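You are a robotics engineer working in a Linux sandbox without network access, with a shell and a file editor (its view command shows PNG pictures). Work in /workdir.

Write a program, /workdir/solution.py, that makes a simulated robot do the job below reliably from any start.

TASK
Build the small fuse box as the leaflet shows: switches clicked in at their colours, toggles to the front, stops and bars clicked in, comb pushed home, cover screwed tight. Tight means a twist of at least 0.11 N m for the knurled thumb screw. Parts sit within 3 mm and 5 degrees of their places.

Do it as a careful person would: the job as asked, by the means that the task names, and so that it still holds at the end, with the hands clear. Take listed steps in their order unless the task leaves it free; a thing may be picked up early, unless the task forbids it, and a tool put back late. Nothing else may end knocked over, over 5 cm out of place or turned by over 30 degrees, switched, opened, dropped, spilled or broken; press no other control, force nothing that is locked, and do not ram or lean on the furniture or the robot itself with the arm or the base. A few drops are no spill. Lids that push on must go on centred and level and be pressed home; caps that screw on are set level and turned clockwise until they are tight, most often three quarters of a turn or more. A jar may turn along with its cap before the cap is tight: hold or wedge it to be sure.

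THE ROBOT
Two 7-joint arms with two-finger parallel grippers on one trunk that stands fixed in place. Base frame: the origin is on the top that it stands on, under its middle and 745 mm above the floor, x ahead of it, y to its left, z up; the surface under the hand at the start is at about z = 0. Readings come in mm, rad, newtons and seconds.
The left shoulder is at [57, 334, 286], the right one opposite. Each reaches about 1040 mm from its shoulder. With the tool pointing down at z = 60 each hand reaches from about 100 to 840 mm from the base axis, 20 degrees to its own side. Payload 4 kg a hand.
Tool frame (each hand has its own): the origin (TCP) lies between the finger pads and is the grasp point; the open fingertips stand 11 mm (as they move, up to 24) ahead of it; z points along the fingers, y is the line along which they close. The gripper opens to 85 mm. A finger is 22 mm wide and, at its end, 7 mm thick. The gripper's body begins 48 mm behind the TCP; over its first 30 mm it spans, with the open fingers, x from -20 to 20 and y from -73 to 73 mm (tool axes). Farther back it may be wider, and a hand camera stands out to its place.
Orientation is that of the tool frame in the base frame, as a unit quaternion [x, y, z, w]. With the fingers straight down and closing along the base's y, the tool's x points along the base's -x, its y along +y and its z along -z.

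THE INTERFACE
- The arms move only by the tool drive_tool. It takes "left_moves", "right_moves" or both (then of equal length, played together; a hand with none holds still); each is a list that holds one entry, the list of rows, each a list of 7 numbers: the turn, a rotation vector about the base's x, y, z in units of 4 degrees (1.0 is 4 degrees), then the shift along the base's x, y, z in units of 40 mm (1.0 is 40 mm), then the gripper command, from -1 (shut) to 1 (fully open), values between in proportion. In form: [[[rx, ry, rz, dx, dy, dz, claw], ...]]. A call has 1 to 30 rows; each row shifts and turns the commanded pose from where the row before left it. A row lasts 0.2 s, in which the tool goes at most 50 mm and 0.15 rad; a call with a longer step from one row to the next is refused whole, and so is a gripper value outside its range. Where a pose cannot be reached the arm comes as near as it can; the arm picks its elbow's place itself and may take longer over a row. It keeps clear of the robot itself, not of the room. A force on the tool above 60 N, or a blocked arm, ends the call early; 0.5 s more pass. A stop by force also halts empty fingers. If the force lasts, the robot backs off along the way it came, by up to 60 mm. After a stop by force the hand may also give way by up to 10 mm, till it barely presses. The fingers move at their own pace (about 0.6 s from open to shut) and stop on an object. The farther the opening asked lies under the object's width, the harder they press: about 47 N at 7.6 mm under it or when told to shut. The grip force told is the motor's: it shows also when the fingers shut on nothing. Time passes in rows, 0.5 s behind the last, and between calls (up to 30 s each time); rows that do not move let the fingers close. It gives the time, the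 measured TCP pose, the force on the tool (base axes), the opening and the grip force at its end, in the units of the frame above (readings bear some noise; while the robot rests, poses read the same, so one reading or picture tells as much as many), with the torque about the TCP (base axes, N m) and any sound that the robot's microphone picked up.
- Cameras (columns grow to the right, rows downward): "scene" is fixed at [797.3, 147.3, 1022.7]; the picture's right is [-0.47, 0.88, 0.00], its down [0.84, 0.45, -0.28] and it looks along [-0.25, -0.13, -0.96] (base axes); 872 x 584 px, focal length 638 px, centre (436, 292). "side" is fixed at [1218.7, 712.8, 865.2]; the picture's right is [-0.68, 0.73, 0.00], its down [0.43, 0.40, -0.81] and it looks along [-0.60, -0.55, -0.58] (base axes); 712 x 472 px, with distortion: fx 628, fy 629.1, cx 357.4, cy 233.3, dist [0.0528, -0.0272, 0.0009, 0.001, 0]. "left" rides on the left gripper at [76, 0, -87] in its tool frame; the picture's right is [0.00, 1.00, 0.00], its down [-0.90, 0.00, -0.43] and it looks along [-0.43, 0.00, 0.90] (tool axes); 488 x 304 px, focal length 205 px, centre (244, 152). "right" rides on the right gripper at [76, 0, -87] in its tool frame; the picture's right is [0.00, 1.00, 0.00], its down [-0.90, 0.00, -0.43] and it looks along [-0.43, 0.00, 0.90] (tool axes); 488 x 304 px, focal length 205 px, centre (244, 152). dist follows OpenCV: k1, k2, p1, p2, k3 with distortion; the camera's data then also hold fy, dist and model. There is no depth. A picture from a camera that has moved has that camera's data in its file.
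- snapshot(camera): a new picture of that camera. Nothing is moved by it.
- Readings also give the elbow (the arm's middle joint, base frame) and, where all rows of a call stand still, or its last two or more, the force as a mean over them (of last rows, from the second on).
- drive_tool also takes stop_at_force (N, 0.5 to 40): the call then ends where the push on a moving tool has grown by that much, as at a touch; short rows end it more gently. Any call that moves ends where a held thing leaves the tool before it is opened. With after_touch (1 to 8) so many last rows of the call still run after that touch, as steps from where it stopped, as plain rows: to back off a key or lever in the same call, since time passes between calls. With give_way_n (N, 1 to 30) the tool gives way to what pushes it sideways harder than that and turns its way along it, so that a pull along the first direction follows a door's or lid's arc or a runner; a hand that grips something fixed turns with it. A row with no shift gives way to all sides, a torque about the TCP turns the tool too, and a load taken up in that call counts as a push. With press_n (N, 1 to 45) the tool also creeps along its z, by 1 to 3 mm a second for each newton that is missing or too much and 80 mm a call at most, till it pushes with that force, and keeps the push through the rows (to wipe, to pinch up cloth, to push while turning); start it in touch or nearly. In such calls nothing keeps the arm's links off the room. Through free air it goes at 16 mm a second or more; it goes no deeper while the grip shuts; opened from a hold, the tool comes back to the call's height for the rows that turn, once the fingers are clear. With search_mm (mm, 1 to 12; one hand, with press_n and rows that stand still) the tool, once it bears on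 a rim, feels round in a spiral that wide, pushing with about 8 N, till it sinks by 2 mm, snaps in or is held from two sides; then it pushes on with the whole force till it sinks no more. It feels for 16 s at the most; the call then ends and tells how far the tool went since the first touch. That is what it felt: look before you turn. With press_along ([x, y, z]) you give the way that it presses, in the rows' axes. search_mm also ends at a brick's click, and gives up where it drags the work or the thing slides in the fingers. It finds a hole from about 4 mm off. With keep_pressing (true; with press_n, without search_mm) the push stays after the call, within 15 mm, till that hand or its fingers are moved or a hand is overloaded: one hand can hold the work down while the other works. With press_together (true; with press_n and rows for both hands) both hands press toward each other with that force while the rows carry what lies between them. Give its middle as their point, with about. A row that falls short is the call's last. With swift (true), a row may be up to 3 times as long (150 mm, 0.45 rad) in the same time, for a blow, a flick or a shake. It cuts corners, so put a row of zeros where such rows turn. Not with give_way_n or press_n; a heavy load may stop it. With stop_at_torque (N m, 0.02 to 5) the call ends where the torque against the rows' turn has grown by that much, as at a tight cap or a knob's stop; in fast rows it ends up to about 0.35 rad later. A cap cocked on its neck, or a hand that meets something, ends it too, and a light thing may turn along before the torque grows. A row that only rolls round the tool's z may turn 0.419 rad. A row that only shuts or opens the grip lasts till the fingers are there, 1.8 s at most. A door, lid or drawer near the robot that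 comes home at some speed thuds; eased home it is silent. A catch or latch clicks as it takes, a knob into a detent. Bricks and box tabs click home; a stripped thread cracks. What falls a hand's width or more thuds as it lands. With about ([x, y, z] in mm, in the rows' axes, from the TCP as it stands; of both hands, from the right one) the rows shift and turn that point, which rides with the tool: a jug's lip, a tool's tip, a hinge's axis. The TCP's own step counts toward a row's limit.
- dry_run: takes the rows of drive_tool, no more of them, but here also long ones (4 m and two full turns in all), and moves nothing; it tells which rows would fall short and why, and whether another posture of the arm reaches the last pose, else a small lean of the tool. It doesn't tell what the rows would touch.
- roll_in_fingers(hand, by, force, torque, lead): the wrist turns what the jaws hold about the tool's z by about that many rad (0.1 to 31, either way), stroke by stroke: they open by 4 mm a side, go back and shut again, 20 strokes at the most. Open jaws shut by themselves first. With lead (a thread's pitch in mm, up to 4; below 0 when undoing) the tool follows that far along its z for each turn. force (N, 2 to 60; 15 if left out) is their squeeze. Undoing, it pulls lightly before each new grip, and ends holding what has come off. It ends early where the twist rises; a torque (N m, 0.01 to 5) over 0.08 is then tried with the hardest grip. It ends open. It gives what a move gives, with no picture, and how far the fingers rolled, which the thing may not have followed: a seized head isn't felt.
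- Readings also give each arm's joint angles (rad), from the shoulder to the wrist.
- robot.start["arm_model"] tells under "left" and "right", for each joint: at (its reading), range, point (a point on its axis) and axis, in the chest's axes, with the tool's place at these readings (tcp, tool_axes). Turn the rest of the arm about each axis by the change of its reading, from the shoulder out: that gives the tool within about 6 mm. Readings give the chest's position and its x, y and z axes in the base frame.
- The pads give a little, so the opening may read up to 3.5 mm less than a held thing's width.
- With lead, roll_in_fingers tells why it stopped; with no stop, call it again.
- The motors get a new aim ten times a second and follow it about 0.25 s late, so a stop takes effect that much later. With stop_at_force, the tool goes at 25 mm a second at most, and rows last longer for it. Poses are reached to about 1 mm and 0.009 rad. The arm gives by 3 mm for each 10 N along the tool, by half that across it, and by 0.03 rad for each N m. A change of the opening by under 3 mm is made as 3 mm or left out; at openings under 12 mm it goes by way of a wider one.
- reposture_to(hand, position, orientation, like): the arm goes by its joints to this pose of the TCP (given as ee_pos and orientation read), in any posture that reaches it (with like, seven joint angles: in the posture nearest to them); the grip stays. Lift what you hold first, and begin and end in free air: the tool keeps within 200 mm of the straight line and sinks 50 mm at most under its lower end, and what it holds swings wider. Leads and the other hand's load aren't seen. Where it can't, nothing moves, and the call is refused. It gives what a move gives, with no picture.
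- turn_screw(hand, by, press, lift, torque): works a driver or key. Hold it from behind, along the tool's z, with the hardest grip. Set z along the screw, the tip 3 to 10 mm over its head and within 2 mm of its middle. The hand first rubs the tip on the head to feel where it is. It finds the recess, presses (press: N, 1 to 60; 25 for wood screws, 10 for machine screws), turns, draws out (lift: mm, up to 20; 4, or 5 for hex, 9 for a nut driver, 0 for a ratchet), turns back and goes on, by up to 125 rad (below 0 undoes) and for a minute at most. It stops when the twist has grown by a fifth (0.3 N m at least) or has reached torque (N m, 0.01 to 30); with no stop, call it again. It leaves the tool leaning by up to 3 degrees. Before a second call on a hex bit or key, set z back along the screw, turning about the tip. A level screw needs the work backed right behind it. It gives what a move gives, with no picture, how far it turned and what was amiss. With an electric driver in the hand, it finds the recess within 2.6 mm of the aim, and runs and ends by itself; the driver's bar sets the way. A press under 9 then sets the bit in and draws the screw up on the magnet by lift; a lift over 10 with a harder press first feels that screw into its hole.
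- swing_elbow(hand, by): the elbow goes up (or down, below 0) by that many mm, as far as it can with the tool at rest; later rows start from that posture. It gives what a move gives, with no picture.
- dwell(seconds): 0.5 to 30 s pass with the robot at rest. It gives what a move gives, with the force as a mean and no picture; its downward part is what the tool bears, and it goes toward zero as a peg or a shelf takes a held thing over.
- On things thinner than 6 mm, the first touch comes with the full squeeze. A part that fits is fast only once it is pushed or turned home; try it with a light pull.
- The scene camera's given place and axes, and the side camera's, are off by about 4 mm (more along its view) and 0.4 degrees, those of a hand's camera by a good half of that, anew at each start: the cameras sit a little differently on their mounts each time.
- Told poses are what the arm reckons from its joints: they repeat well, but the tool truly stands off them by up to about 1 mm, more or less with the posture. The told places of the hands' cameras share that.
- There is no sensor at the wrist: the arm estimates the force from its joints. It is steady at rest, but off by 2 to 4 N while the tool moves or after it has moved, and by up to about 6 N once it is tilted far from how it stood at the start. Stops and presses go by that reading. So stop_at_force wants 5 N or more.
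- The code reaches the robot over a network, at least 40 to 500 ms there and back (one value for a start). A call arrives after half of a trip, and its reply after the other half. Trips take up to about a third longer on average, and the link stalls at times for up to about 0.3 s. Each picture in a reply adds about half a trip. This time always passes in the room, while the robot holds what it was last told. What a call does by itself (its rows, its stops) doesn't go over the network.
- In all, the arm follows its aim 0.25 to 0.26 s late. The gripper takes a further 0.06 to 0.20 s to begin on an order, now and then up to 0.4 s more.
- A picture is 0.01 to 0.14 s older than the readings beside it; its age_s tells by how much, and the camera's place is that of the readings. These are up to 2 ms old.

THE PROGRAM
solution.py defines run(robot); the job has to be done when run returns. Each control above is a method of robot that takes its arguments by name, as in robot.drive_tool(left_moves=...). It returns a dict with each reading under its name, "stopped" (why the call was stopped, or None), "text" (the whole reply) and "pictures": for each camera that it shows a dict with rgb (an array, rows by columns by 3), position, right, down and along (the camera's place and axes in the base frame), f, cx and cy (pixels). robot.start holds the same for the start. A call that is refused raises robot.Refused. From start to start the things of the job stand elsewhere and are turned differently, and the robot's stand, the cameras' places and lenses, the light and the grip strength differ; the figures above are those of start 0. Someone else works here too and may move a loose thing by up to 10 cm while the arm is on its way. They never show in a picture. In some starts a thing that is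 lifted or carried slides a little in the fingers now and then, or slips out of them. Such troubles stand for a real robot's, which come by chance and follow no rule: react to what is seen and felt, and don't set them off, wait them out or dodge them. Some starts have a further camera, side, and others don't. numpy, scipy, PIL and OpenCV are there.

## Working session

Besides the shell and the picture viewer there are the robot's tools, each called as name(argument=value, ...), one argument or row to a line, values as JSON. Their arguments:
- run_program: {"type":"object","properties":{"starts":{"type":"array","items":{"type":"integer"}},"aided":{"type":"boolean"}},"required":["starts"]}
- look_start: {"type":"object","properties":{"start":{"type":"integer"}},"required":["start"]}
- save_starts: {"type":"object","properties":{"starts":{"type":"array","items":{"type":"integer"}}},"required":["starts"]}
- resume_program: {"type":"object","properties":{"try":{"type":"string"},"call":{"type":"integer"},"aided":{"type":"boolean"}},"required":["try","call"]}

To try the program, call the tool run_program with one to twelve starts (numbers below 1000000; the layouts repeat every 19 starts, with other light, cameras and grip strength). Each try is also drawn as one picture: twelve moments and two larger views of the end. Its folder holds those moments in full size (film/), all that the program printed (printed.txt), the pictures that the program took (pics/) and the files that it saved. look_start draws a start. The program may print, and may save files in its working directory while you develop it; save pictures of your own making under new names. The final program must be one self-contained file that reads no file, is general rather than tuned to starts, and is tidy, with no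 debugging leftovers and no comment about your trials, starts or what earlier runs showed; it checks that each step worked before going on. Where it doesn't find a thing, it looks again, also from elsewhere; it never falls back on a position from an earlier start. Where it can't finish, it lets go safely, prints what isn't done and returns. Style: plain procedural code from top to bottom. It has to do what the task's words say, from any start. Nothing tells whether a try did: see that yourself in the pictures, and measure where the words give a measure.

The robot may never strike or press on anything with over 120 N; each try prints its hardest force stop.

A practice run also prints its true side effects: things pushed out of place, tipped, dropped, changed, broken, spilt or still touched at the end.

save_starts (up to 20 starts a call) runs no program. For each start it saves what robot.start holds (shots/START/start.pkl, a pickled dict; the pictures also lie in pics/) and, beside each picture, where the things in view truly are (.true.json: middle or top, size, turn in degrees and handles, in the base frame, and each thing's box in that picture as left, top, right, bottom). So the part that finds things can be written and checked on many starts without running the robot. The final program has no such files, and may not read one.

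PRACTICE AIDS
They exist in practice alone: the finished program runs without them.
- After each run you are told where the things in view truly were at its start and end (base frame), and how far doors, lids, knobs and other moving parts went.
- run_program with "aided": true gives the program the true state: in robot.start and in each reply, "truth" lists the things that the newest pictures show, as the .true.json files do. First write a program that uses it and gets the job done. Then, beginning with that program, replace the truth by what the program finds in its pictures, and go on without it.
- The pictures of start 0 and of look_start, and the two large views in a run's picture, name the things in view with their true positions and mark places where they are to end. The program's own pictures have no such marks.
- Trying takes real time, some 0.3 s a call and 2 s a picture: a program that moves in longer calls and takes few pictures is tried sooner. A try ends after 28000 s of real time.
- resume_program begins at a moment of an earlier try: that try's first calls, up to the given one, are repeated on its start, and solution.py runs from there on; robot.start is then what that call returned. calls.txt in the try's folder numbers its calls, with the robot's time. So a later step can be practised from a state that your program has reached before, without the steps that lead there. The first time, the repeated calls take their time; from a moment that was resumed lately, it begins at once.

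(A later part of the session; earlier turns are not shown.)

run_program(
  starts=[138,139,140,141,142,143,144,145,146,147,148,149],
)

```text
start 138: the program ran to its end; ended at 1565 s after 1069 calls; force stops 0; side effects: none; picture: runs/054_start138/film.png
truly, at the start (base frame, mm): fuse box base middle [483.0, -2.0, 46.0], turned 45.0 degrees; busbar comb middle [325.0, -318.0, 16.0], turned 45.0 degrees; fuse box cover middle [252.0, -182.0, 43.0], turned 45.0 degrees; main switch middle [666.0, 147.0, 46.0], turned 45.0 degrees; earth trip middle [714.0, 195.0, 46.0], turned 45.0 degrees; orange breaker middle [541.0, 187.0, 46.0], turned 45.0 degrees; yellow breaker middle [576.0, 223.0, 46.0], turned 45.0 degrees; yellow breaker middle [624.0, 105.0, 46.0], turned 45.0 degrees; orange breaker middle [647.0, 294.0, 46.0], turned 45.0 degrees; purple breaker middle [612.0, 258.0, 46.0], turned 45.0 degrees; purple breaker middle [682.0, 329.0, 46.0], turned 45.0 degrees; rail end stop middle [750.0, 261.0, 26.0], turned 135.0 degrees; rail end stop middle [780.0, 231.0, 26.0], turned 135.0 degrees; neutral bar middle [725.0, 59.0, 16.0], turned -90.0 degrees; earth bar middle [795.0, 152.0, 20.0], turned 45.0 degrees; knurled thumb screw middle [407.0, -244.0, 23.0], turned 45.0 degrees
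truly, at the end (base frame, mm): fuse box base middle [484.0, -1.0, 46.0], turned 45.0 degrees; busbar comb middle [530.0, -9.0, 56.0], turned 45.0 degrees; fuse box cover middle [485.0, -1.0, 67.0], turned 46.0 degrees; main switch middle [430.0, -49.0, 72.0], turned 45.0 degrees; earth trip middle [455.0, -23.0, 72.0], turned 45.0 degrees; orange breaker middle [474.0, -4.0, 72.0], turned 45.0 degrees; yellow breaker middle [500.0, 22.0, 72.0], turned 45.0 degrees; yellow breaker middle [487.0, 9.0, 72.0], turned 45.0 degrees; orange breaker middle [512.0, 34.0, 72.0], turned 46.0 degrees; purple breaker middle [538.0, 60.0, 72.0], turned 45.0 degrees; purple breaker middle [525.0, 47.0, 72.0], turned 46.0 degrees; rail end stop middle [414.0, -65.0, 52.0], turned -135.0 degrees; rail end stop middle [547.0, 70.0, 52.0], turned 45.0 degrees; neutral bar middle [395.0, 17.0, 44.0], turned 45.0 degrees; earth bar middle [465.0, 88.0, 44.0], turned 45.0 degrees; knurled thumb screw middle [560.0, 83.0, 85.0], turned 99.0 degrees
The fuse box is built.

start 139: the program ran to its end; ended at 1616 s after 1098 calls; force stops 0; side effects: none; picture: runs/054_start139/film.png
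truly, at the start (base frame, mm): fuse box base middle [469.0, 20.0, 46.0], turned 130.0 degrees; busbar comb middle [325.0, -318.0, 16.0], turned 45.0 degrees; fuse box cover middle [252.0, -182.0, 43.0], turned 45.0 degrees; main switch middle [666.0, 147.0, 46.0], turned 45.0 degrees; earth trip middle [714.0, 195.0, 46.0], turned 45.0 degrees; orange breaker middle [541.0, 187.0, 46.0], turned 45.0 degrees; yellow breaker middle [576.0, 223.0, 46.0], turned 45.0 degrees; yellow breaker middle [624.0, 105.0, 46.0], turned 45.0 degrees; orange breaker middle [647.0, 294.0, 46.0], turned 45.0 degrees; purple breaker middle [612.0, 258.0, 46.0], turned 45.0 degrees; purple breaker middle [682.0, 329.0, 46.0], turned 45.0 degrees; rail end stop middle [750.0, 261.0, 26.0], turned 135.0 degrees; rail end stop middle [780.0, 231.0, 26.0], turned 135.0 degrees; neutral bar middle [719.0, 52.0, 16.0], turned 85.0 degrees; earth bar middle [795.0, 152.0, 20.0], turned 45.0 degrees; knurled thumb screw middle [417.0, -259.0, 22.0], turned -107.0 degrees
truly, at the end (base frame, mm): fuse box base middle [468.0, 23.0, 46.0], turned 130.0 degrees; busbar comb middle [480.0, 68.0, 56.0], turned 130.0 degrees; fuse box cover middle [469.0, 22.0, 67.0], turned 130.0 degrees; main switch middle [511.0, -36.0, 72.0], turned 130.0 degrees; earth trip middle [487.0, -8.0, 72.0], turned 130.0 degrees; orange breaker middle [435.0, 54.0, 72.0], turned 130.0 degrees; yellow breaker middle [458.0, 26.0, 72.0], turned 130.0 degrees; yellow breaker middle [447.0, 40.0, 72.0], turned 130.0 degrees; orange breaker middle [470.0, 13.0, 72.0], turned 130.0 degrees; purple breaker middle [424.0, 68.0, 72.0], turned 130.0 degrees; purple breaker middle [412.0, 81.0, 72.0], turned 130.0 degrees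; rail end stop middle [525.0, -53.0, 52.0], turned -50.0 degrees; rail end stop middle [403.0, 92.0, 52.0], turned 131.0 degrees; neutral bar middle [442.0, -64.0, 44.0], turned -50.0 degrees; earth bar middle [378.0, 12.0, 44.0], turned -50.0 degrees; knurled thumb screw middle [391.0, 106.0, 85.0], turned -135.0 degrees
The fuse box is built.

start 140: the program ran to its end; ended at 1600 s after 1100 calls; force stops 0; side effects: none; picture: runs/054_start140/film.png
truly, at the start (base frame, mm): fuse box base middle [521.0, -41.0, 46.0], turned 131.0 degrees; busbar comb middle [325.0, -318.0, 16.0], turned 45.0 degrees; fuse box cover middle [252.0, -182.0, 43.0], turned 45.0 degrees; main switch middle [666.0, 147.0, 46.0], turned 45.0 degrees; earth trip middle [714.0, 195.0, 46.0], turned 45.0 degrees; orange breaker middle [541.0, 187.0, 46.0], turned 45.0 degrees; yellow breaker middle [576.0, 223.0, 46.0], turned 45.0 degrees; yellow breaker middle [624.0, 105.0, 46.0], turned 45.0 degrees; orange breaker middle [647.0, 293.0, 46.0], turned 45.0 degrees; purple breaker middle [612.0, 258.0, 46.0], turned 45.0 degrees; purple breaker middle [682.0, 329.0, 46.0], turned 45.0 degrees; rail end stop middle [750.0, 261.0, 26.0], turned 135.0 degrees; rail end stop middle [780.0, 231.0, 26.0], turned 135.0 degrees; neutral bar middle [714.0, 71.0, 20.0], turned 45.0 degrees; earth bar middle [795.0, 152.0, 20.0], turned 45.0 degrees; knurled thumb screw middle [407.0, -244.0, 23.0], turned 45.0 degrees
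truly, at the end (base frame, mm): fuse box base middle [521.0, -43.0, 46.0], turned 131.0 degrees; busbar comb middle [532.0, 2.0, 56.0], turned 131.0 degrees; fuse box cover middle [522.0, -44.0, 67.0], turned 131.0 degrees; main switch middle [565.0, -101.0, 72.0], turned 131.0 degrees; earth trip middle [541.0, -74.0, 72.0], turned 131.0 degrees; orange breaker middle [488.0, -13.0, 72.0], turned 131.0 degrees; yellow breaker middle [500.0, -27.0, 72.0], turned 131.0 degrees; yellow breaker middle [511.0, -40.0, 72.0], turned 131.0 degrees; orange breaker middle [523.0, -54.0, 72.0], turned 131.0 degrees; purple breaker middle [476.0, 0.0, 72.0], turned 131.0 degrees; purple breaker middle [464.0, 14.0, 72.0], turned 131.0 degrees; rail end stop middle [580.0, -118.0, 52.0], turned -49.0 degrees; rail end stop middle [455.0, 24.0, 52.0], turned 132.0 degrees; neutral bar middle [497.0, -131.0, 44.0], turned 131.0 degrees; earth bar middle [431.0, -56.0, 44.0], turned 131.0 degrees; knurled thumb screw middle [592.0, -132.0, 85.0], turned 34.0 degrees
The fuse box is built.

start 141: the program ran to its end; ended at 6446 s after 3965 calls; force stops 4, the hardest at 60 N; side effects: none; picture: runs/054_start141/film.png
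truly, at the start (base frame, mm): fuse box base middle [469.0, 77.0, 46.0], turned -177.0 degrees; busbar comb middle [554.0, -295.0, 16.0], turned 90.0 degrees; fuse box cover middle [407.0, -250.0, 43.0], turned 90.0 degrees; main switch middle [467.0, 275.0, 46.0], turned 90.0 degrees; earth trip middle [467.0, 343.0, 46.0], turned 90.0 degrees; orange breaker middle [350.0, 215.0, 46.0], turned 90.0 degrees; yellow breaker middle [350.0, 265.0, 46.0], turned 90.0 degrees; yellow breaker middle [467.0, 215.0, 46.0], turned 90.0 degrees; orange breaker middle [350.0, 365.0, 46.0], turned 90.0 degrees; purple breaker middle [350.0, 315.0, 46.0], turned 90.0 degrees; purple breaker middle [350.0, 415.0, 46.0], turned 90.0 degrees; rail end stop middle [446.0, 415.0, 26.0], turned 180.0 degrees; rail end stop middle [488.0, 415.0, 26.0], turned 180.0 degrees; neutral bar middle [555.0, 255.0, 20.0], turned 90.0 degrees; earth bar middle [555.0, 370.0, 20.0], turned 90.0 degrees; knurled thumb screw middle [560.0, -185.0, 23.0], turned 90.0 degrees
truly, at the end (base frame, mm): fuse box base middle [510.0, 68.0, 46.0], turned -176.0 degrees; busbar comb middle [481.0, 105.0, 56.0], turned -176.0 degrees; fuse box cover middle [509.0, 69.0, 67.0], turned -176.0 degrees; main switch middle [582.0, 69.0, 72.0], turned -176.0 degrees; earth trip middle [546.0, 66.0, 72.0], turned -176.0 degrees; orange breaker middle [465.0, 60.0, 72.0], turned -176.0 degrees; yellow breaker middle [483.0, 61.0, 72.0], turned -176.0 degrees; yellow breaker middle [501.0, 63.0, 72.0], turned -176.0 degrees; orange breaker middle [519.0, 64.0, 72.0], turned -176.0 degrees; purple breaker middle [430.0, 58.0, 72.0], turned -176.0 degrees; purple breaker middle [448.0, 59.0, 72.0], turned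 -176.0 degrees; rail end stop middle [416.0, 57.0, 52.0], turned -175.0 degrees; rail end stop middle [605.0, 70.0, 52.0], turned -176.0 degrees; neutral bar middle [565.0, -4.0, 44.0], turned 4.0 degrees; earth bar middle [466.0, -11.0, 44.0], turned 4.0 degrees; knurled thumb screw middle [398.0, 55.0, 85.0], turned 144.0 degrees
The fuse box is built.

start 142: the program ran to its end; ended at 1732 s after 1082 calls; force stops 0; side effects: none; picture: runs/054_start142/film.png
truly, at the start (base frame, mm): fuse box base middle [508.0, -10.0, 46.0], turned 46.0 degrees; busbar comb middle [325.0, -318.0, 16.0], turned 45.0 degrees; fuse box cover middle [252.0, -182.0, 43.0], turned 45.0 degrees; main switch middle [666.0, 147.0, 46.0], turned 45.0 degrees; earth trip middle [714.0, 195.0, 46.0], turned 45.0 degrees; orange breaker middle [541.0, 187.0, 46.0], turned 45.0 degrees; yellow breaker middle [576.0, 223.0, 46.0], turned 45.0 degrees; yellow breaker middle [624.0, 105.0, 46.0], turned 45.0 degrees; orange breaker middle [647.0, 294.0, 46.0], turned 45.0 degrees; purple breaker middle [612.0, 258.0, 46.0], turned 45.0 degrees; purple breaker middle [682.0, 329.0, 46.0], turned 45.0 degrees; rail end stop middle [750.0, 261.0, 26.0], turned 135.0 degrees; rail end stop middle [780.0, 231.0, 26.0], turned 135.0 degrees; neutral bar middle [714.0, 71.0, 20.0], turned 45.0 degrees; earth bar middle [795.0, 152.0, 20.0], turned 45.0 degrees; knurled thumb screw middle [407.0, -244.0, 23.0], turned 45.0 degrees
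truly, at the end (base frame, mm): fuse box base middle [506.0, -10.0, 46.0], turned 45.0 degrees; busbar comb middle [552.0, -18.0, 56.0], turned 45.0 degrees; fuse box cover middle [506.0, -11.0, 67.0], turned 45.0 degrees; main switch middle [452.0, -58.0, 72.0], turned 46.0 degrees; earth trip middle [477.0, -32.0, 72.0], turned 45.0 degrees; orange breaker middle [496.0, -13.0, 72.0], turned 46.0 degrees; yellow breaker middle [522.0, 12.0, 72.0], turned 45.0 degrees; yellow breaker middle [509.0, 0.0, 72.0], turned 46.0 degrees; orange breaker middle [534.0, 25.0, 72.0], turned 46.0 degrees; purple breaker middle [547.0, 38.0, 72.0], turned 45.0 degrees; purple breaker middle [560.0, 51.0, 72.0], turned 46.0 degrees; rail end stop middle [436.0, -74.0, 52.0], turned -134.0 degrees; rail end stop middle [569.0, 61.0, 52.0], turned 46.0 degrees; neutral bar middle [417.0, 7.0, 44.0], turned 46.0 degrees; earth bar middle [487.0, 79.0, 44.0], turned 45.0 degrees; knurled thumb screw middle [423.0, -87.0, 85.0], turned 55.0 degrees
The fuse box is built.

start 143: the program ran to its end; ended at 1774 s after 1076 calls; force stops 0; side effects: none; picture: runs/054_start143/film.png
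truly, at the start (base frame, mm): fuse box base middle [544.0, -35.0, 46.0], turned -133.0 degrees; busbar comb middle [325.0, -318.0, 16.0], turned 45.0 degrees; fuse box cover middle [252.0, -182.0, 43.0], turned 45.0 degrees; main switch middle [666.0, 147.0, 46.0], turned 45.0 degrees; earth trip middle [714.0, 195.0, 46.0], turned 45.0 degrees; orange breaker middle [541.0, 187.0, 46.0], turned 45.0 degrees; yellow breaker middle [576.0, 223.0, 46.0], turned 45.0 degrees; yellow breaker middle [624.0, 105.0, 46.0], turned 45.0 degrees; orange breaker middle [647.0, 294.0, 46.0], turned 45.0 degrees; purple breaker middle [612.0, 258.0, 46.0], turned 45.0 degrees; purple breaker middle [682.0, 329.0, 46.0], turned 45.0 degrees; rail end stop middle [750.0, 261.0, 26.0], turned 135.0 degrees; rail end stop middle [780.0, 231.0, 26.0], turned 135.0 degrees; neutral bar middle [714.0, 71.0, 20.0], turned 45.0 degrees; earth bar middle [795.0, 152.0, 20.0], turned 45.0 degrees; knurled thumb screw middle [407.0, -244.0, 23.0], turned 45.0 degrees
truly, at the end (base frame, mm): fuse box base middle [538.0, -36.0, 46.0], turned -133.0 degrees; busbar comb middle [491.0, -30.0, 56.0], turned -133.0 degrees; fuse box cover middle [537.0, -36.0, 67.0], turned -133.0 degrees; main switch middle [590.0, 14.0, 72.0], turned -133.0 degrees; earth trip middle [566.0, -13.0, 72.0], turned -133.0 degrees; orange breaker middle [511.0, -72.0, 72.0], turned -133.0 degrees; yellow breaker middle [535.0, -46.0, 72.0], turned -133.0 degrees; yellow breaker middle [523.0, -59.0, 72.0], turned -133.0 degrees; orange breaker middle [547.0, -32.0, 72.0], turned -133.0 degrees; purple breaker middle [498.0, -85.0, 72.0], turned -133.0 degrees; purple breaker middle [486.0, -98.0, 72.0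], turned -133.0 degrees; rail end stop middle [606.0, 30.0, 52.0], turned 46.0 degrees; rail end stop middle [477.0, -108.0, 52.0], turned -133.0 degrees; neutral bar middle [627.0, -51.0, 44.0], turned 47.0 degrees; earth bar middle [559.0, -124.0, 44.0], turned 47.0 degrees; knurled thumb screw middle [618.0, 44.0, 85.0], turned -65.0 degrees
The fuse box is built.

start 144: the program ran to its end; ended at 1604 s after 733 calls; force stops 0; side effects: none; picture: runs/054_start144/film.png
truly, at the start (base frame, mm): fuse box base middle [456.0, -2.0, 46.0], turned -170.0 degrees; busbar comb middle [554.0, -345.0, 16.0], turned 90.0 degrees; fuse box cover middle [407.0, -300.0, 43.0], turned 90.0 degrees; main switch middle [467.0, 225.0, 46.0], turned 90.0 degrees; earth trip middle [467.0, 293.0, 46.0], turned 90.0 degrees; orange breaker middle [350.0, 165.0, 46.0], turned 90.0 degrees; yellow breaker middle [350.0, 215.0, 46.0], turned 90.0 degrees; yellow breaker middle [467.0, 165.0, 46.0], turned 90.0 degrees; orange breaker middle [350.0, 315.0, 46.0], turned 90.0 degrees; purple breaker middle [350.0, 265.0, 46.0], turned 90.0 degrees; purple breaker middle [350.0, 365.0, 46.0], turned 90.0 degrees; rail end stop middle [446.0, 365.0, 26.0], turned 180.0 degrees; rail end stop middle [488.0, 365.0, 26.0], turned 180.0 degrees; neutral bar middle [555.0, 205.0, 20.0], turned 90.0 degrees; earth bar middle [555.0, 320.0, 20.0], turned 90.0 degrees; knurled thumb screw middle [560.0, -235.0, 23.0], turned 90.0 degrees
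truly, at the end (base frame, mm): fuse box base middle [458.0, -3.0, 46.0], turned -170.0 degrees; busbar comb middle [585.0, -350.0, 16.0], turned 92.0 degrees; fuse box cover middle [407.0, -300.0, 43.0], turned 90.0 degrees; main switch middle [529.0, 5.0, 72.0], turned -170.0 degrees; earth trip middle [494.0, -2.0, 72.0], turned -170.0 degrees; orange breaker middle [467.0, -6.0, 72.0], turned -170.0 degrees; yellow breaker middle [432.0, -13.0, 72.0], turned -170.0 degrees; yellow breaker middle [450.0, -9.0, 72.0], turned -170.0 degrees; orange breaker middle [414.0, -16.0, 72.0], turned -170.0 degrees; purple breaker middle [396.0, -19.0, 72.0], turned -170.0 degrees; purple breaker middle [379.0, -22.0, 72.0], turned -170.0 degrees; rail end stop middle [365.0, -24.0, 52.0], turned -170.0 degrees; rail end stop middle [552.0, 9.0, 52.0], turned 10.0 degrees; neutral bar middle [520.0, -69.0, 44.0], turned 10.0 degrees; earth bar middle [422.0, -86.0, 44.0], turned 10.0 degrees; knurled thumb screw middle [560.0, -235.0, 23.0], turned 90.0 degrees
Not done: comb, cover, screw, screw

start 145: the program ran to its end; ended at 1575 s after 1007 calls; force stops 0; side effects: none; picture: runs/054_start145/film.png
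truly, at the start (base frame, mm): fuse box base middle [451.0, -4.0, 46.0], turned 131.0 degrees; busbar comb middle [325.0, -318.0, 16.0], turned 45.0 degrees; fuse box cover middle [252.0, -182.0, 43.0], turned 45.0 degrees; main switch middle [666.0, 147.0, 46.0], turned 45.0 degrees; earth trip middle [714.0, 195.0, 46.0], turned 45.0 degrees; orange breaker middle [541.0, 187.0, 46.0], turned 45.0 degrees; yellow breaker middle [576.0, 223.0, 46.0], turned 45.0 degrees; yellow breaker middle [624.0, 105.0, 46.0], turned 45.0 degrees; orange breaker middle [647.0, 294.0, 46.0], turned 45.0 degrees; purple breaker middle [612.0, 258.0, 46.0], turned 45.0 degrees; purple breaker middle [682.0, 329.0, 46.0], turned 45.0 degrees; rail end stop middle [750.0, 261.0, 26.0], turned 135.0 degrees; rail end stop middle [780.0, 231.0, 26.0], turned 135.0 degrees; neutral bar middle [714.0, 71.0, 20.0], turned 45.0 degrees; earth bar middle [795.0, 152.0, 20.0], turned 45.0 degrees; knurled thumb screw middle [407.0, -244.0, 23.0], turned 45.0 degrees
truly, at the end (base frame, mm): fuse box base middle [452.0, -6.0, 46.0], turned 130.0 degrees; busbar comb middle [463.0, 40.0, 56.0], turned 130.0 degrees; fuse box cover middle [453.0, -5.0, 67.0], turned 130.0 degrees; main switch middle [495.0, -64.0, 72.0], turned 131.0 degrees; earth trip middle [472.0, -36.0, 72.0], turned 131.0 degrees; orange breaker middle [419.0, 25.0, 72.0], turned 131.0 degrees; yellow breaker middle [431.0, 12.0, 72.0], turned 131.0 degrees; yellow breaker middle [443.0, -2.0, 72.0], turned 131.0 degrees; orange breaker middle [454.0, -16.0, 72.0], turned 131.0 degrees; purple breaker middle [408.0, 39.0, 72.0], turned 131.0 degrees; purple breaker middle [396.0, 53.0, 72.0], turned 130.0 degrees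; rail end stop middle [510.0, -81.0, 52.0], turned -50.0 degrees; rail end stop middle [387.0, 63.0, 52.0], turned 130.0 degrees; neutral bar middle [427.0, -93.0, 44.0], turned 130.0 degrees; earth bar middle [362.0, -17.0, 44.0], turned 130.0 degrees; knurled thumb screw middle [375.0, 77.0, 85.0], turned 15.0 degrees
The fuse box is built.

start 146: the program ran to its end; ended at 1501 s after 999 calls; force stops 0; side effects: none; picture: runs/054_start146/film.png
truly, at the start (base frame, mm): fuse box base middle [461.0, -99.0, 46.0], turned -1.0 degrees; busbar comb middle [554.0, -395.0, 16.0], turned 90.0 degrees; fuse box cover middle [407.0, -350.0, 43.0], turned 90.0 degrees; main switch middle [467.0, 175.0, 46.0], turned 90.0 degrees; earth trip middle [467.0, 243.0, 46.0], turned 90.0 degrees; orange breaker middle [350.0, 115.0, 46.0], turned 90.0 degrees; yellow breaker middle [350.0, 165.0, 46.0], turned 90.0 degrees; yellow breaker middle [467.0, 115.0, 46.0], turned 90.0 degrees; orange breaker middle [350.0, 265.0, 46.0], turned 90.0 degrees; purple breaker middle [350.0, 215.0, 46.0], turned 90.0 degrees; purple breaker middle [350.0, 315.0, 46.0], turned 90.0 degrees; rail end stop middle [446.0, 315.0, 26.0], turned -180.0 degrees; rail end stop middle [488.0, 315.0, 26.0], turned -180.0 degrees; neutral bar middle [555.0, 155.0, 20.0], turned 90.0 degrees; earth bar middle [555.0, 270.0, 20.0], turned 90.0 degrees; knurled thumb screw middle [570.0, -265.0, 22.0], turned -93.0 degrees
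truly, at the end (base frame, mm): fuse box base middle [461.0, -100.0, 46.0], turned -1.0 degrees; busbar comb middle [488.0, -138.0, 56.0], turned -1.0 degrees; fuse box cover middle [462.0, -101.0, 67.0], turned -1.0 degrees; main switch middle [389.0, -94.0, 72.0], turned -1.0 degrees; earth trip middle [425.0, -94.0, 72.0], turned -1.0 degrees; orange breaker middle [452.0, -95.0, 72.0], turned -1.0 degrees; yellow breaker middle [470.0, -95.0, 72.0], turned -1.0 degrees; yellow breaker middle [488.0, -95.0, 72.0], turned -1.0 degrees; orange breaker middle [506.0, -96.0, 72.0], turned -1.0 degrees; purple breaker middle [524.0, -96.0, 72.0], turned -1.0 degrees; purple breaker middle [542.0, -96.0, 72.0], turned -1.0 degrees; rail end stop middle [556.0, -96.0, 52.0], turned 179.0 degrees; rail end stop middle [367.0, -93.0, 52.0], turned 0.0 degrees; neutral bar middle [412.0, -23.0, 44.0], turned 179.0 degrees; earth bar middle [512.0, -25.0, 44.0], turned 179.0 degrees; knurled thumb screw middle [574.0, -97.0, 85.0], turned -44.0 degrees
The fuse box is built.

start 147: the program ran to its end; ended at 1518 s after 1019 calls; force stops 0; side effects: none; picture: runs/054_start147/film.png
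truly, at the start (base frame, mm): fuse box base middle [443.0, -160.0, 46.0], turned 90.0 degrees; busbar comb middle [554.0, -495.0, 16.0], turned 90.0 degrees; fuse box cover middle [407.0, -450.0, 43.0], turned 90.0 degrees; main switch middle [467.0, 75.0, 46.0], turned 90.0 degrees; earth trip middle [467.0, 143.0, 46.0], turned 90.0 degrees; orange breaker middle [350.0, 15.0, 46.0], turned 90.0 degrees; yellow breaker middle [350.0, 65.0, 46.0], turned 90.0 degrees; yellow breaker middle [467.0, 15.0, 46.0], turned 90.0 degrees; orange breaker middle [350.0, 165.0, 46.0], turned 90.0 degrees; purple breaker middle [350.0, 115.0, 46.0], turned 90.0 degrees; purple breaker middle [350.0, 215.0, 46.0], turned 90.0 degrees; rail end stop middle [446.0, 215.0, 26.0], turned 180.0 degrees; rail end stop middle [488.0, 215.0, 26.0], turned 180.0 degrees; neutral bar middle [570.0, 75.0, 16.0], turned 158.0 degrees; earth bar middle [555.0, 170.0, 20.0], turned 90.0 degrees; knurled thumb screw middle [560.0, -385.0, 23.0], turned 90.0 degrees
truly, at the end (base frame, mm): fuse box base middle [445.0, -159.0, 46.0], turned 90.0 degrees; busbar comb middle [483.0, -132.0, 56.0], turned 90.0 degrees; fuse box cover middle [446.0, -159.0, 67.0], turned 90.0 degrees; main switch middle [440.0, -231.0, 72.0], turned 90.0 degrees; earth trip middle [440.0, -195.0, 72.0], turned 90.0 degrees; orange breaker middle [440.0, -168.0, 72.0], turned 90.0 degrees; yellow breaker middle [440.0, -150.0, 72.0], turned 90.0 degrees; yellow breaker middle [440.0, -132.0, 72.0], turned 90.0 degrees; orange breaker middle [440.0, -114.0, 72.0], turned 90.0 degrees; purple breaker middle [440.0, -96.0, 72.0], turned 90.0 degrees; purple breaker middle [440.0, -78.0, 72.0], turned 90.0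 degrees; rail end stop middle [440.0, -253.0, 52.0], turned -90.0 degrees; rail end stop middle [440.0, -64.0, 52.0], turned -90.0 degrees; neutral bar middle [369.0, -208.0, 44.0], turned 90.0 degrees; earth bar middle [369.0, -108.0, 44.0], turned 90.0 degrees; knurled thumb screw middle [439.0, -272.0, 85.0], turned 51.0 degrees
The fuse box is built.

start 148: the program ran to its end; ended at 1661 s after 1149 calls; force stops 0; side effects: none; picture: runs/054_start148/film.png
truly, at the start (base frame, mm): fuse box base middle [443.0, -60.0, 46.0], turned 90.0 degrees; busbar comb middle [554.0, -395.0, 16.0], turned 90.0 degrees; fuse box cover middle [407.0, -350.0, 43.0], turned 90.0 degrees; main switch middle [467.0, 175.0, 46.0], turned 90.0 degrees; earth trip middle [467.0, 243.0, 46.0], turned 90.0 degrees; orange breaker middle [350.0, 115.0, 46.0], turned 90.0 degrees; yellow breaker middle [350.0, 165.0, 46.0], turned 90.0 degrees; yellow breaker middle [467.0, 115.0, 46.0], turned 90.0 degrees; orange breaker middle [350.0, 265.0, 46.0], turned 90.0 degrees; purple breaker middle [350.0, 215.0, 46.0], turned 90.0 degrees; purple breaker middle [350.0, 315.0, 46.0], turned 90.0 degrees; rail end stop middle [446.0, 315.0, 26.0], turned 180.0 degrees; rail end stop middle [488.0, 315.0, 26.0], turned 180.0 degrees; neutral bar middle [555.0, 155.0, 20.0], turned 90.0 degrees; earth bar middle [546.0, 280.0, 16.0], turned 93.0 degrees; knurled thumb screw middle [560.0, -270.0, 22.0], turned 148.0 degrees
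truly, at the end (base frame, mm): fuse box base middle [441.0, -64.0, 46.0], turned 90.0 degrees; busbar comb middle [479.0, -37.0, 56.0], turned 90.0 degrees; fuse box cover middle [441.0, -64.0, 67.0], turned 90.0 degrees; main switch middle [436.0, -136.0, 72.0], turned 90.0 degrees; earth trip middle [436.0, -100.0, 72.0], turned 90.0 degrees; orange breaker middle [436.0, -73.0, 72.0], turned 90.0 degrees; yellow breaker middle [436.0, -37.0, 72.0], turned 90.0 degrees; yellow breaker middle [436.0, -55.0, 72.0], turned 90.0 degrees; orange breaker middle [435.0, -19.0, 72.0], turned 90.0 degrees; purple breaker middle [435.0, -1.0, 72.0], turned 90.0 degrees; purple breaker middle [435.0, 17.0, 72.0], turned 90.0 degrees; rail end stop middle [436.0, -159.0, 52.0], turned -90.0 degrees; rail end stop middle [435.0, 30.0, 52.0], turned -90.0 degrees; neutral bar middle [365.0, -115.0, 44.0], turned 90.0 degrees; earth bar middle [364.0, -15.0, 44.0], turned -90.0 degrees; knurled thumb screw middle [435.0, 49.0, 85.0], turned -56.0 degrees
The fuse box is built.

start 149: the program ran to its end; ended at 2067 s after 1178 calls; force stops 0; side effects: none; picture: runs/054_start149/film.png
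truly, at the start (base frame, mm): fuse box base middle [461.0, 27.0, 46.0], turned 14.0 degrees; busbar comb middle [570.0, -275.0, 16.0], turned 55.0 degrees; fuse box cover middle [407.0, -250.0, 43.0], turned 90.0 degrees; main switch middle [467.0, 275.0, 46.0], turned 90.0 degrees; earth trip middle [467.0, 343.0, 46.0], turned 90.0 degrees; orange breaker middle [350.0, 215.0, 46.0], turned 90.0 degrees; yellow breaker middle [350.0, 265.0, 46.0], turned 90.0 degrees; yellow breaker middle [467.0, 215.0, 46.0], turned 90.0 degrees; orange breaker middle [350.0, 365.0, 46.0], turned 90.0 degrees; purple breaker middle [350.0, 315.0, 46.0], turned 90.0 degrees; purple breaker middle [350.0, 415.0, 46.0], turned 90.0 degrees; rail end stop middle [446.0, 415.0, 26.0], turned -180.0 degrees; rail end stop middle [488.0, 415.0, 26.0], turned -180.0 degrees; neutral bar middle [568.0, 246.0, 16.0], turned 55.0 degrees; earth bar middle [555.0, 370.0, 20.0], turned 90.0 degrees; knurled thumb screw middle [560.0, -185.0, 23.0], turned 90.0 degrees
truly, at the end (base frame, mm): fuse box base middle [463.0, 24.0, 46.0], turned 13.0 degrees; busbar comb middle [499.0, -7.0, 56.0], turned 13.0 degrees; fuse box cover middle [464.0, 24.0, 67.0], turned 13.0 degrees; main switch middle [392.0, 12.0, 72.0], turned 13.0 degrees; earth trip middle [427.0, 20.0, 72.0], turned 13.0 degrees; orange breaker middle [453.0, 27.0, 72.0], turned 13.0 degrees; yellow breaker middle [488.0, 35.0, 72.0], turned 13.0 degrees; yellow breaker middle [470.0, 31.0, 72.0], turned 14.0 degrees; orange breaker middle [505.0, 39.0, 72.0], turned 13.0 degrees; purple breaker middle [540.0, 47.0, 72.0], turned 14.0 degrees; purple breaker middle [523.0, 43.0, 72.0], turned 13.0 degrees; rail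 end stop middle [554.0, 51.0, 52.0], turned -167.0 degrees; rail end stop middle [370.0, 7.0, 52.0], turned -167.0 degrees; neutral bar middle [397.0, 86.0, 44.0], turned -167.0 degrees; earth bar middle [494.0, 109.0, 44.0], turned 13.0 degrees; knurled thumb screw middle [571.0, 55.0, 85.0], turned -41.0 degrees
The fuse box is built.
```

```bash
cd /workdir; ls runs/054_start144 runs/054_start141; awk '$1>=490' runs/054_start144/calls.txt | awk '{printf "%s:%s:%s ", $1,$2,substr($4,1,4)} END{print ""}' | fold -w 200 | head -40; ls runs/054_start144/pics | grep png | sort -n | tail -60 | tr '\n' ' '
```

```text
runs/054_start141:
calls.txt
film
film.png
pics
printed.txt
solution.py

runs/054_start144:
calls.txt
film
film.png
pics
printed.txt
solution.py
490:828.9:driv 491:829.1:snap 492:834.8:repo 493:835.7:driv 494:836.7:driv 495:837.6:driv 496:847.4:repo 497:848.4:driv 498:849.3:driv 499:850.4:driv 500:850.6:snap 501:852.5:driv 502:853.4:driv 503:8
54.3:driv 504:855.2:driv 505:859.8:driv 506:860.0:snap 507:861.2:driv 508:864.0:driv 509:865.5:driv 510:869.5:repo 511:870.5:driv 512:871.4:driv 513:872.3:driv 514:872.5:snap 515:882.3:repo 516:883.2:
driv 517:884.1:driv 518:885.0:driv 519:885.2:snap 520:890.6:repo 521:891.5:driv 522:892.4:driv 523:892.6:snap 524:913.0:driv 525:918.5:repo 526:919.4:driv 527:920.5:driv 528:921.4:driv 529:921.6:snap 
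530:931.3:repo 531:932.2:driv 532:933.1:driv 533:934.0:driv 534:934.2:snap 535:939.4:repo 536:940.3:driv 537:940.5:snap 538:960.3:repo 539:961.2:driv 540:962.1:driv 541:963.0:driv 542:963.3:snap 543:9
66.5:driv 544:979.4:repo 545:980.3:driv 546:980.5:snap 547:990.3:repo 548:991.2:driv 549:992.1:driv 550:993.1:driv 551:993.3:snap 552:998.5:repo 553:999.5:driv 554:999.7:snap 555:1012.4:driv 556:1017.
9:repo 557:1018.9:driv 558:1019.1:snap 559:1028.8:repo 560:1029.7:driv 561:1030.6:driv 562:1031.5:driv 563:1031.7:snap 564:1036.9:repo 565:1037.8:driv 566:1038.0:snap 567:1060.9:driv 568:1066.6:repo 5
69:1067.5:driv 570:1068.4:driv 571:1069.3:driv 572:1069.5:snap 573:1080.8:repo 574:1081.7:driv 575:1082.7:driv 576:1082.8:snap 577:1089.7:repo 578:1090.6:driv 579:1090.8:snap 580:1128.4:repo 581:1129.
3:driv 582:1130.2:driv 583:1131.1:driv 584:1131.3:snap 585:1135.0:driv 586:1147.9:repo 587:1148.8:driv 588:1149.0:snap 589:1158.8:repo 590:1159.7:driv 591:1160.6:driv 592:1161.6:driv 593:1161.8:snap 5
94:1167.0:repo 595:1167.9:driv 596:1168.8:driv 597:1169.8:driv 598:1170.0:snap 599:1195.8:driv 600:1201.4:repo 601:1202.3:driv 602:1202.5:snap 603:1212.2:repo 604:1213.1:driv 605:1214.0:driv 606:1214.
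9:driv 607:1215.1:snap 608:1220.2:repo 609:1221.2:driv 610:1222.0:driv 611:1222.9:driv 612:1223.1:snap 613:1244.9:driv 614:1250.5:repo 615:1251.4:driv 616:1251.6:snap 617:1261.2:repo 618:1262.2:driv 6
19:1262.4:snap 620:1267.5:repo 621:1268.4:driv 622:1269.3:driv 623:1270.3:driv 624:1270.5:snap 625:1299.3:repo 626:1300.2:driv 627:1301.1:driv 628:1302.0:driv 629:1303.5:driv 630:1307.4:repo 631:1308.
3:driv 632:1309.2:driv 633:1310.1:driv 634:1310.3:snap 635:1320.0:repo 636:1321.0:driv 637:1321.9:driv 638:1322.8:driv 639:1323.0:snap 640:1328.0:repo 641:1329.0:driv 642:1329.8:driv 643:1330.7:driv 6
44:1330.9:snap 645:1348.7:repo 646:1349.6:driv 647:1350.5:driv 648:1351.4:driv 649:1352.3:driv 650:1365.2:repo 651:1366.1:driv 652:1367.0:driv 653:1368.0:driv 654:1368.2:snap 655:1377.9:repo 656:1378.
8:driv 657:1379.7:driv 658:1380.6:driv 659:1380.8:snap 660:1385.9:repo 661:1386.8:driv 662:1387.7:driv 663:1388.6:driv 664:1388.8:snap 665:1412.6:repo 666:1413.5:driv 667:1414.4:driv 668:1415.4:driv 6
69:1416.3:driv 670:1420.2:repo 671:1421.1:driv 672:1422.1:driv 673:1422.3:snap 674:1431.3:repo 675:1432.2:driv 676:1433.1:driv 677:1434.0:driv 678:1434.2:snap 679:1439.0:repo 680:1439.9:driv 681:1440.
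8:driv 682:1441.8:driv 683:1442.0:snap 684:1459.1:repo 685:1460.0:driv 686:1460.9:driv 687:1461.8:driv 688:1462.7:driv 689:1473.8:repo 690:1474.7:driv 691:1475.7:driv 692:1476.6:driv 693:1476.8:snap 6
94:1485.9:repo 695:1486.8:driv 696:1487.8:driv 697:1488.8:driv 698:1489.0:snap 699:1493.8:repo 700:1494.7:driv 701:1494.9:snap 702:1509.2:driv 703:1516.4:repo 704:1517.3:driv 705:1517.5:snap 706:1527.
4:repo 707:1529.1:driv 708:1530.7:driv 709:1531.6:driv 710:1531.8:snap 711:1537.1:repo 712:1538.0:driv 713:1538.9:driv 714:1539.8:driv 715:1540.0:snap 716:1553.8:driv 717:1559.3:repo 718:1560.2:driv 7
19:1560.4:snap 720:1570.0:repo 721:1570.9:driv 722:1571.8:driv 723:1572.7:driv 724:1572.9:snap 725:1578.0:repo 726:1578.9:driv 727:1579.8:driv 728:1580.6:driv 729:1580.8:snap 730:1600.7:repo 731:1601.
6:driv 732:1602.5:driv 733:1603.4:driv 
453_left.png 458_left.png 463_left.png 468_left.png 475_left.png 480_left.png 483_left.png 495_left.png 501_left.png 507_left.png 514_left.png 519_left.png 524_left.png 535_left.png 544_right.png 550_right.png 559_right.png 564_right.png 568_right.png 575_right.png 580_right.png 583_right.png 589_scene.png 593_right.png 598_right.png 601_right.png 606_right.png 611_right.png 614_right.png 620_right.png 625_right.png 628_right.png 633_scene.png 637_right.png 642_right.png 647_right.png 652_right.png 657_right.png 662_right.png 666_right.png 670_right.png 675_right.png 685_left.png 690_left.png 696_left.png 706_right.png 711_right.png 716_right.png 726_left.png 731_left.png 736_left.png 746_right.png 752_right.png 755_right.png 759_right.png 764_right.png 769_right.png 773_right.png 779_right.png 784_right.png 
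```

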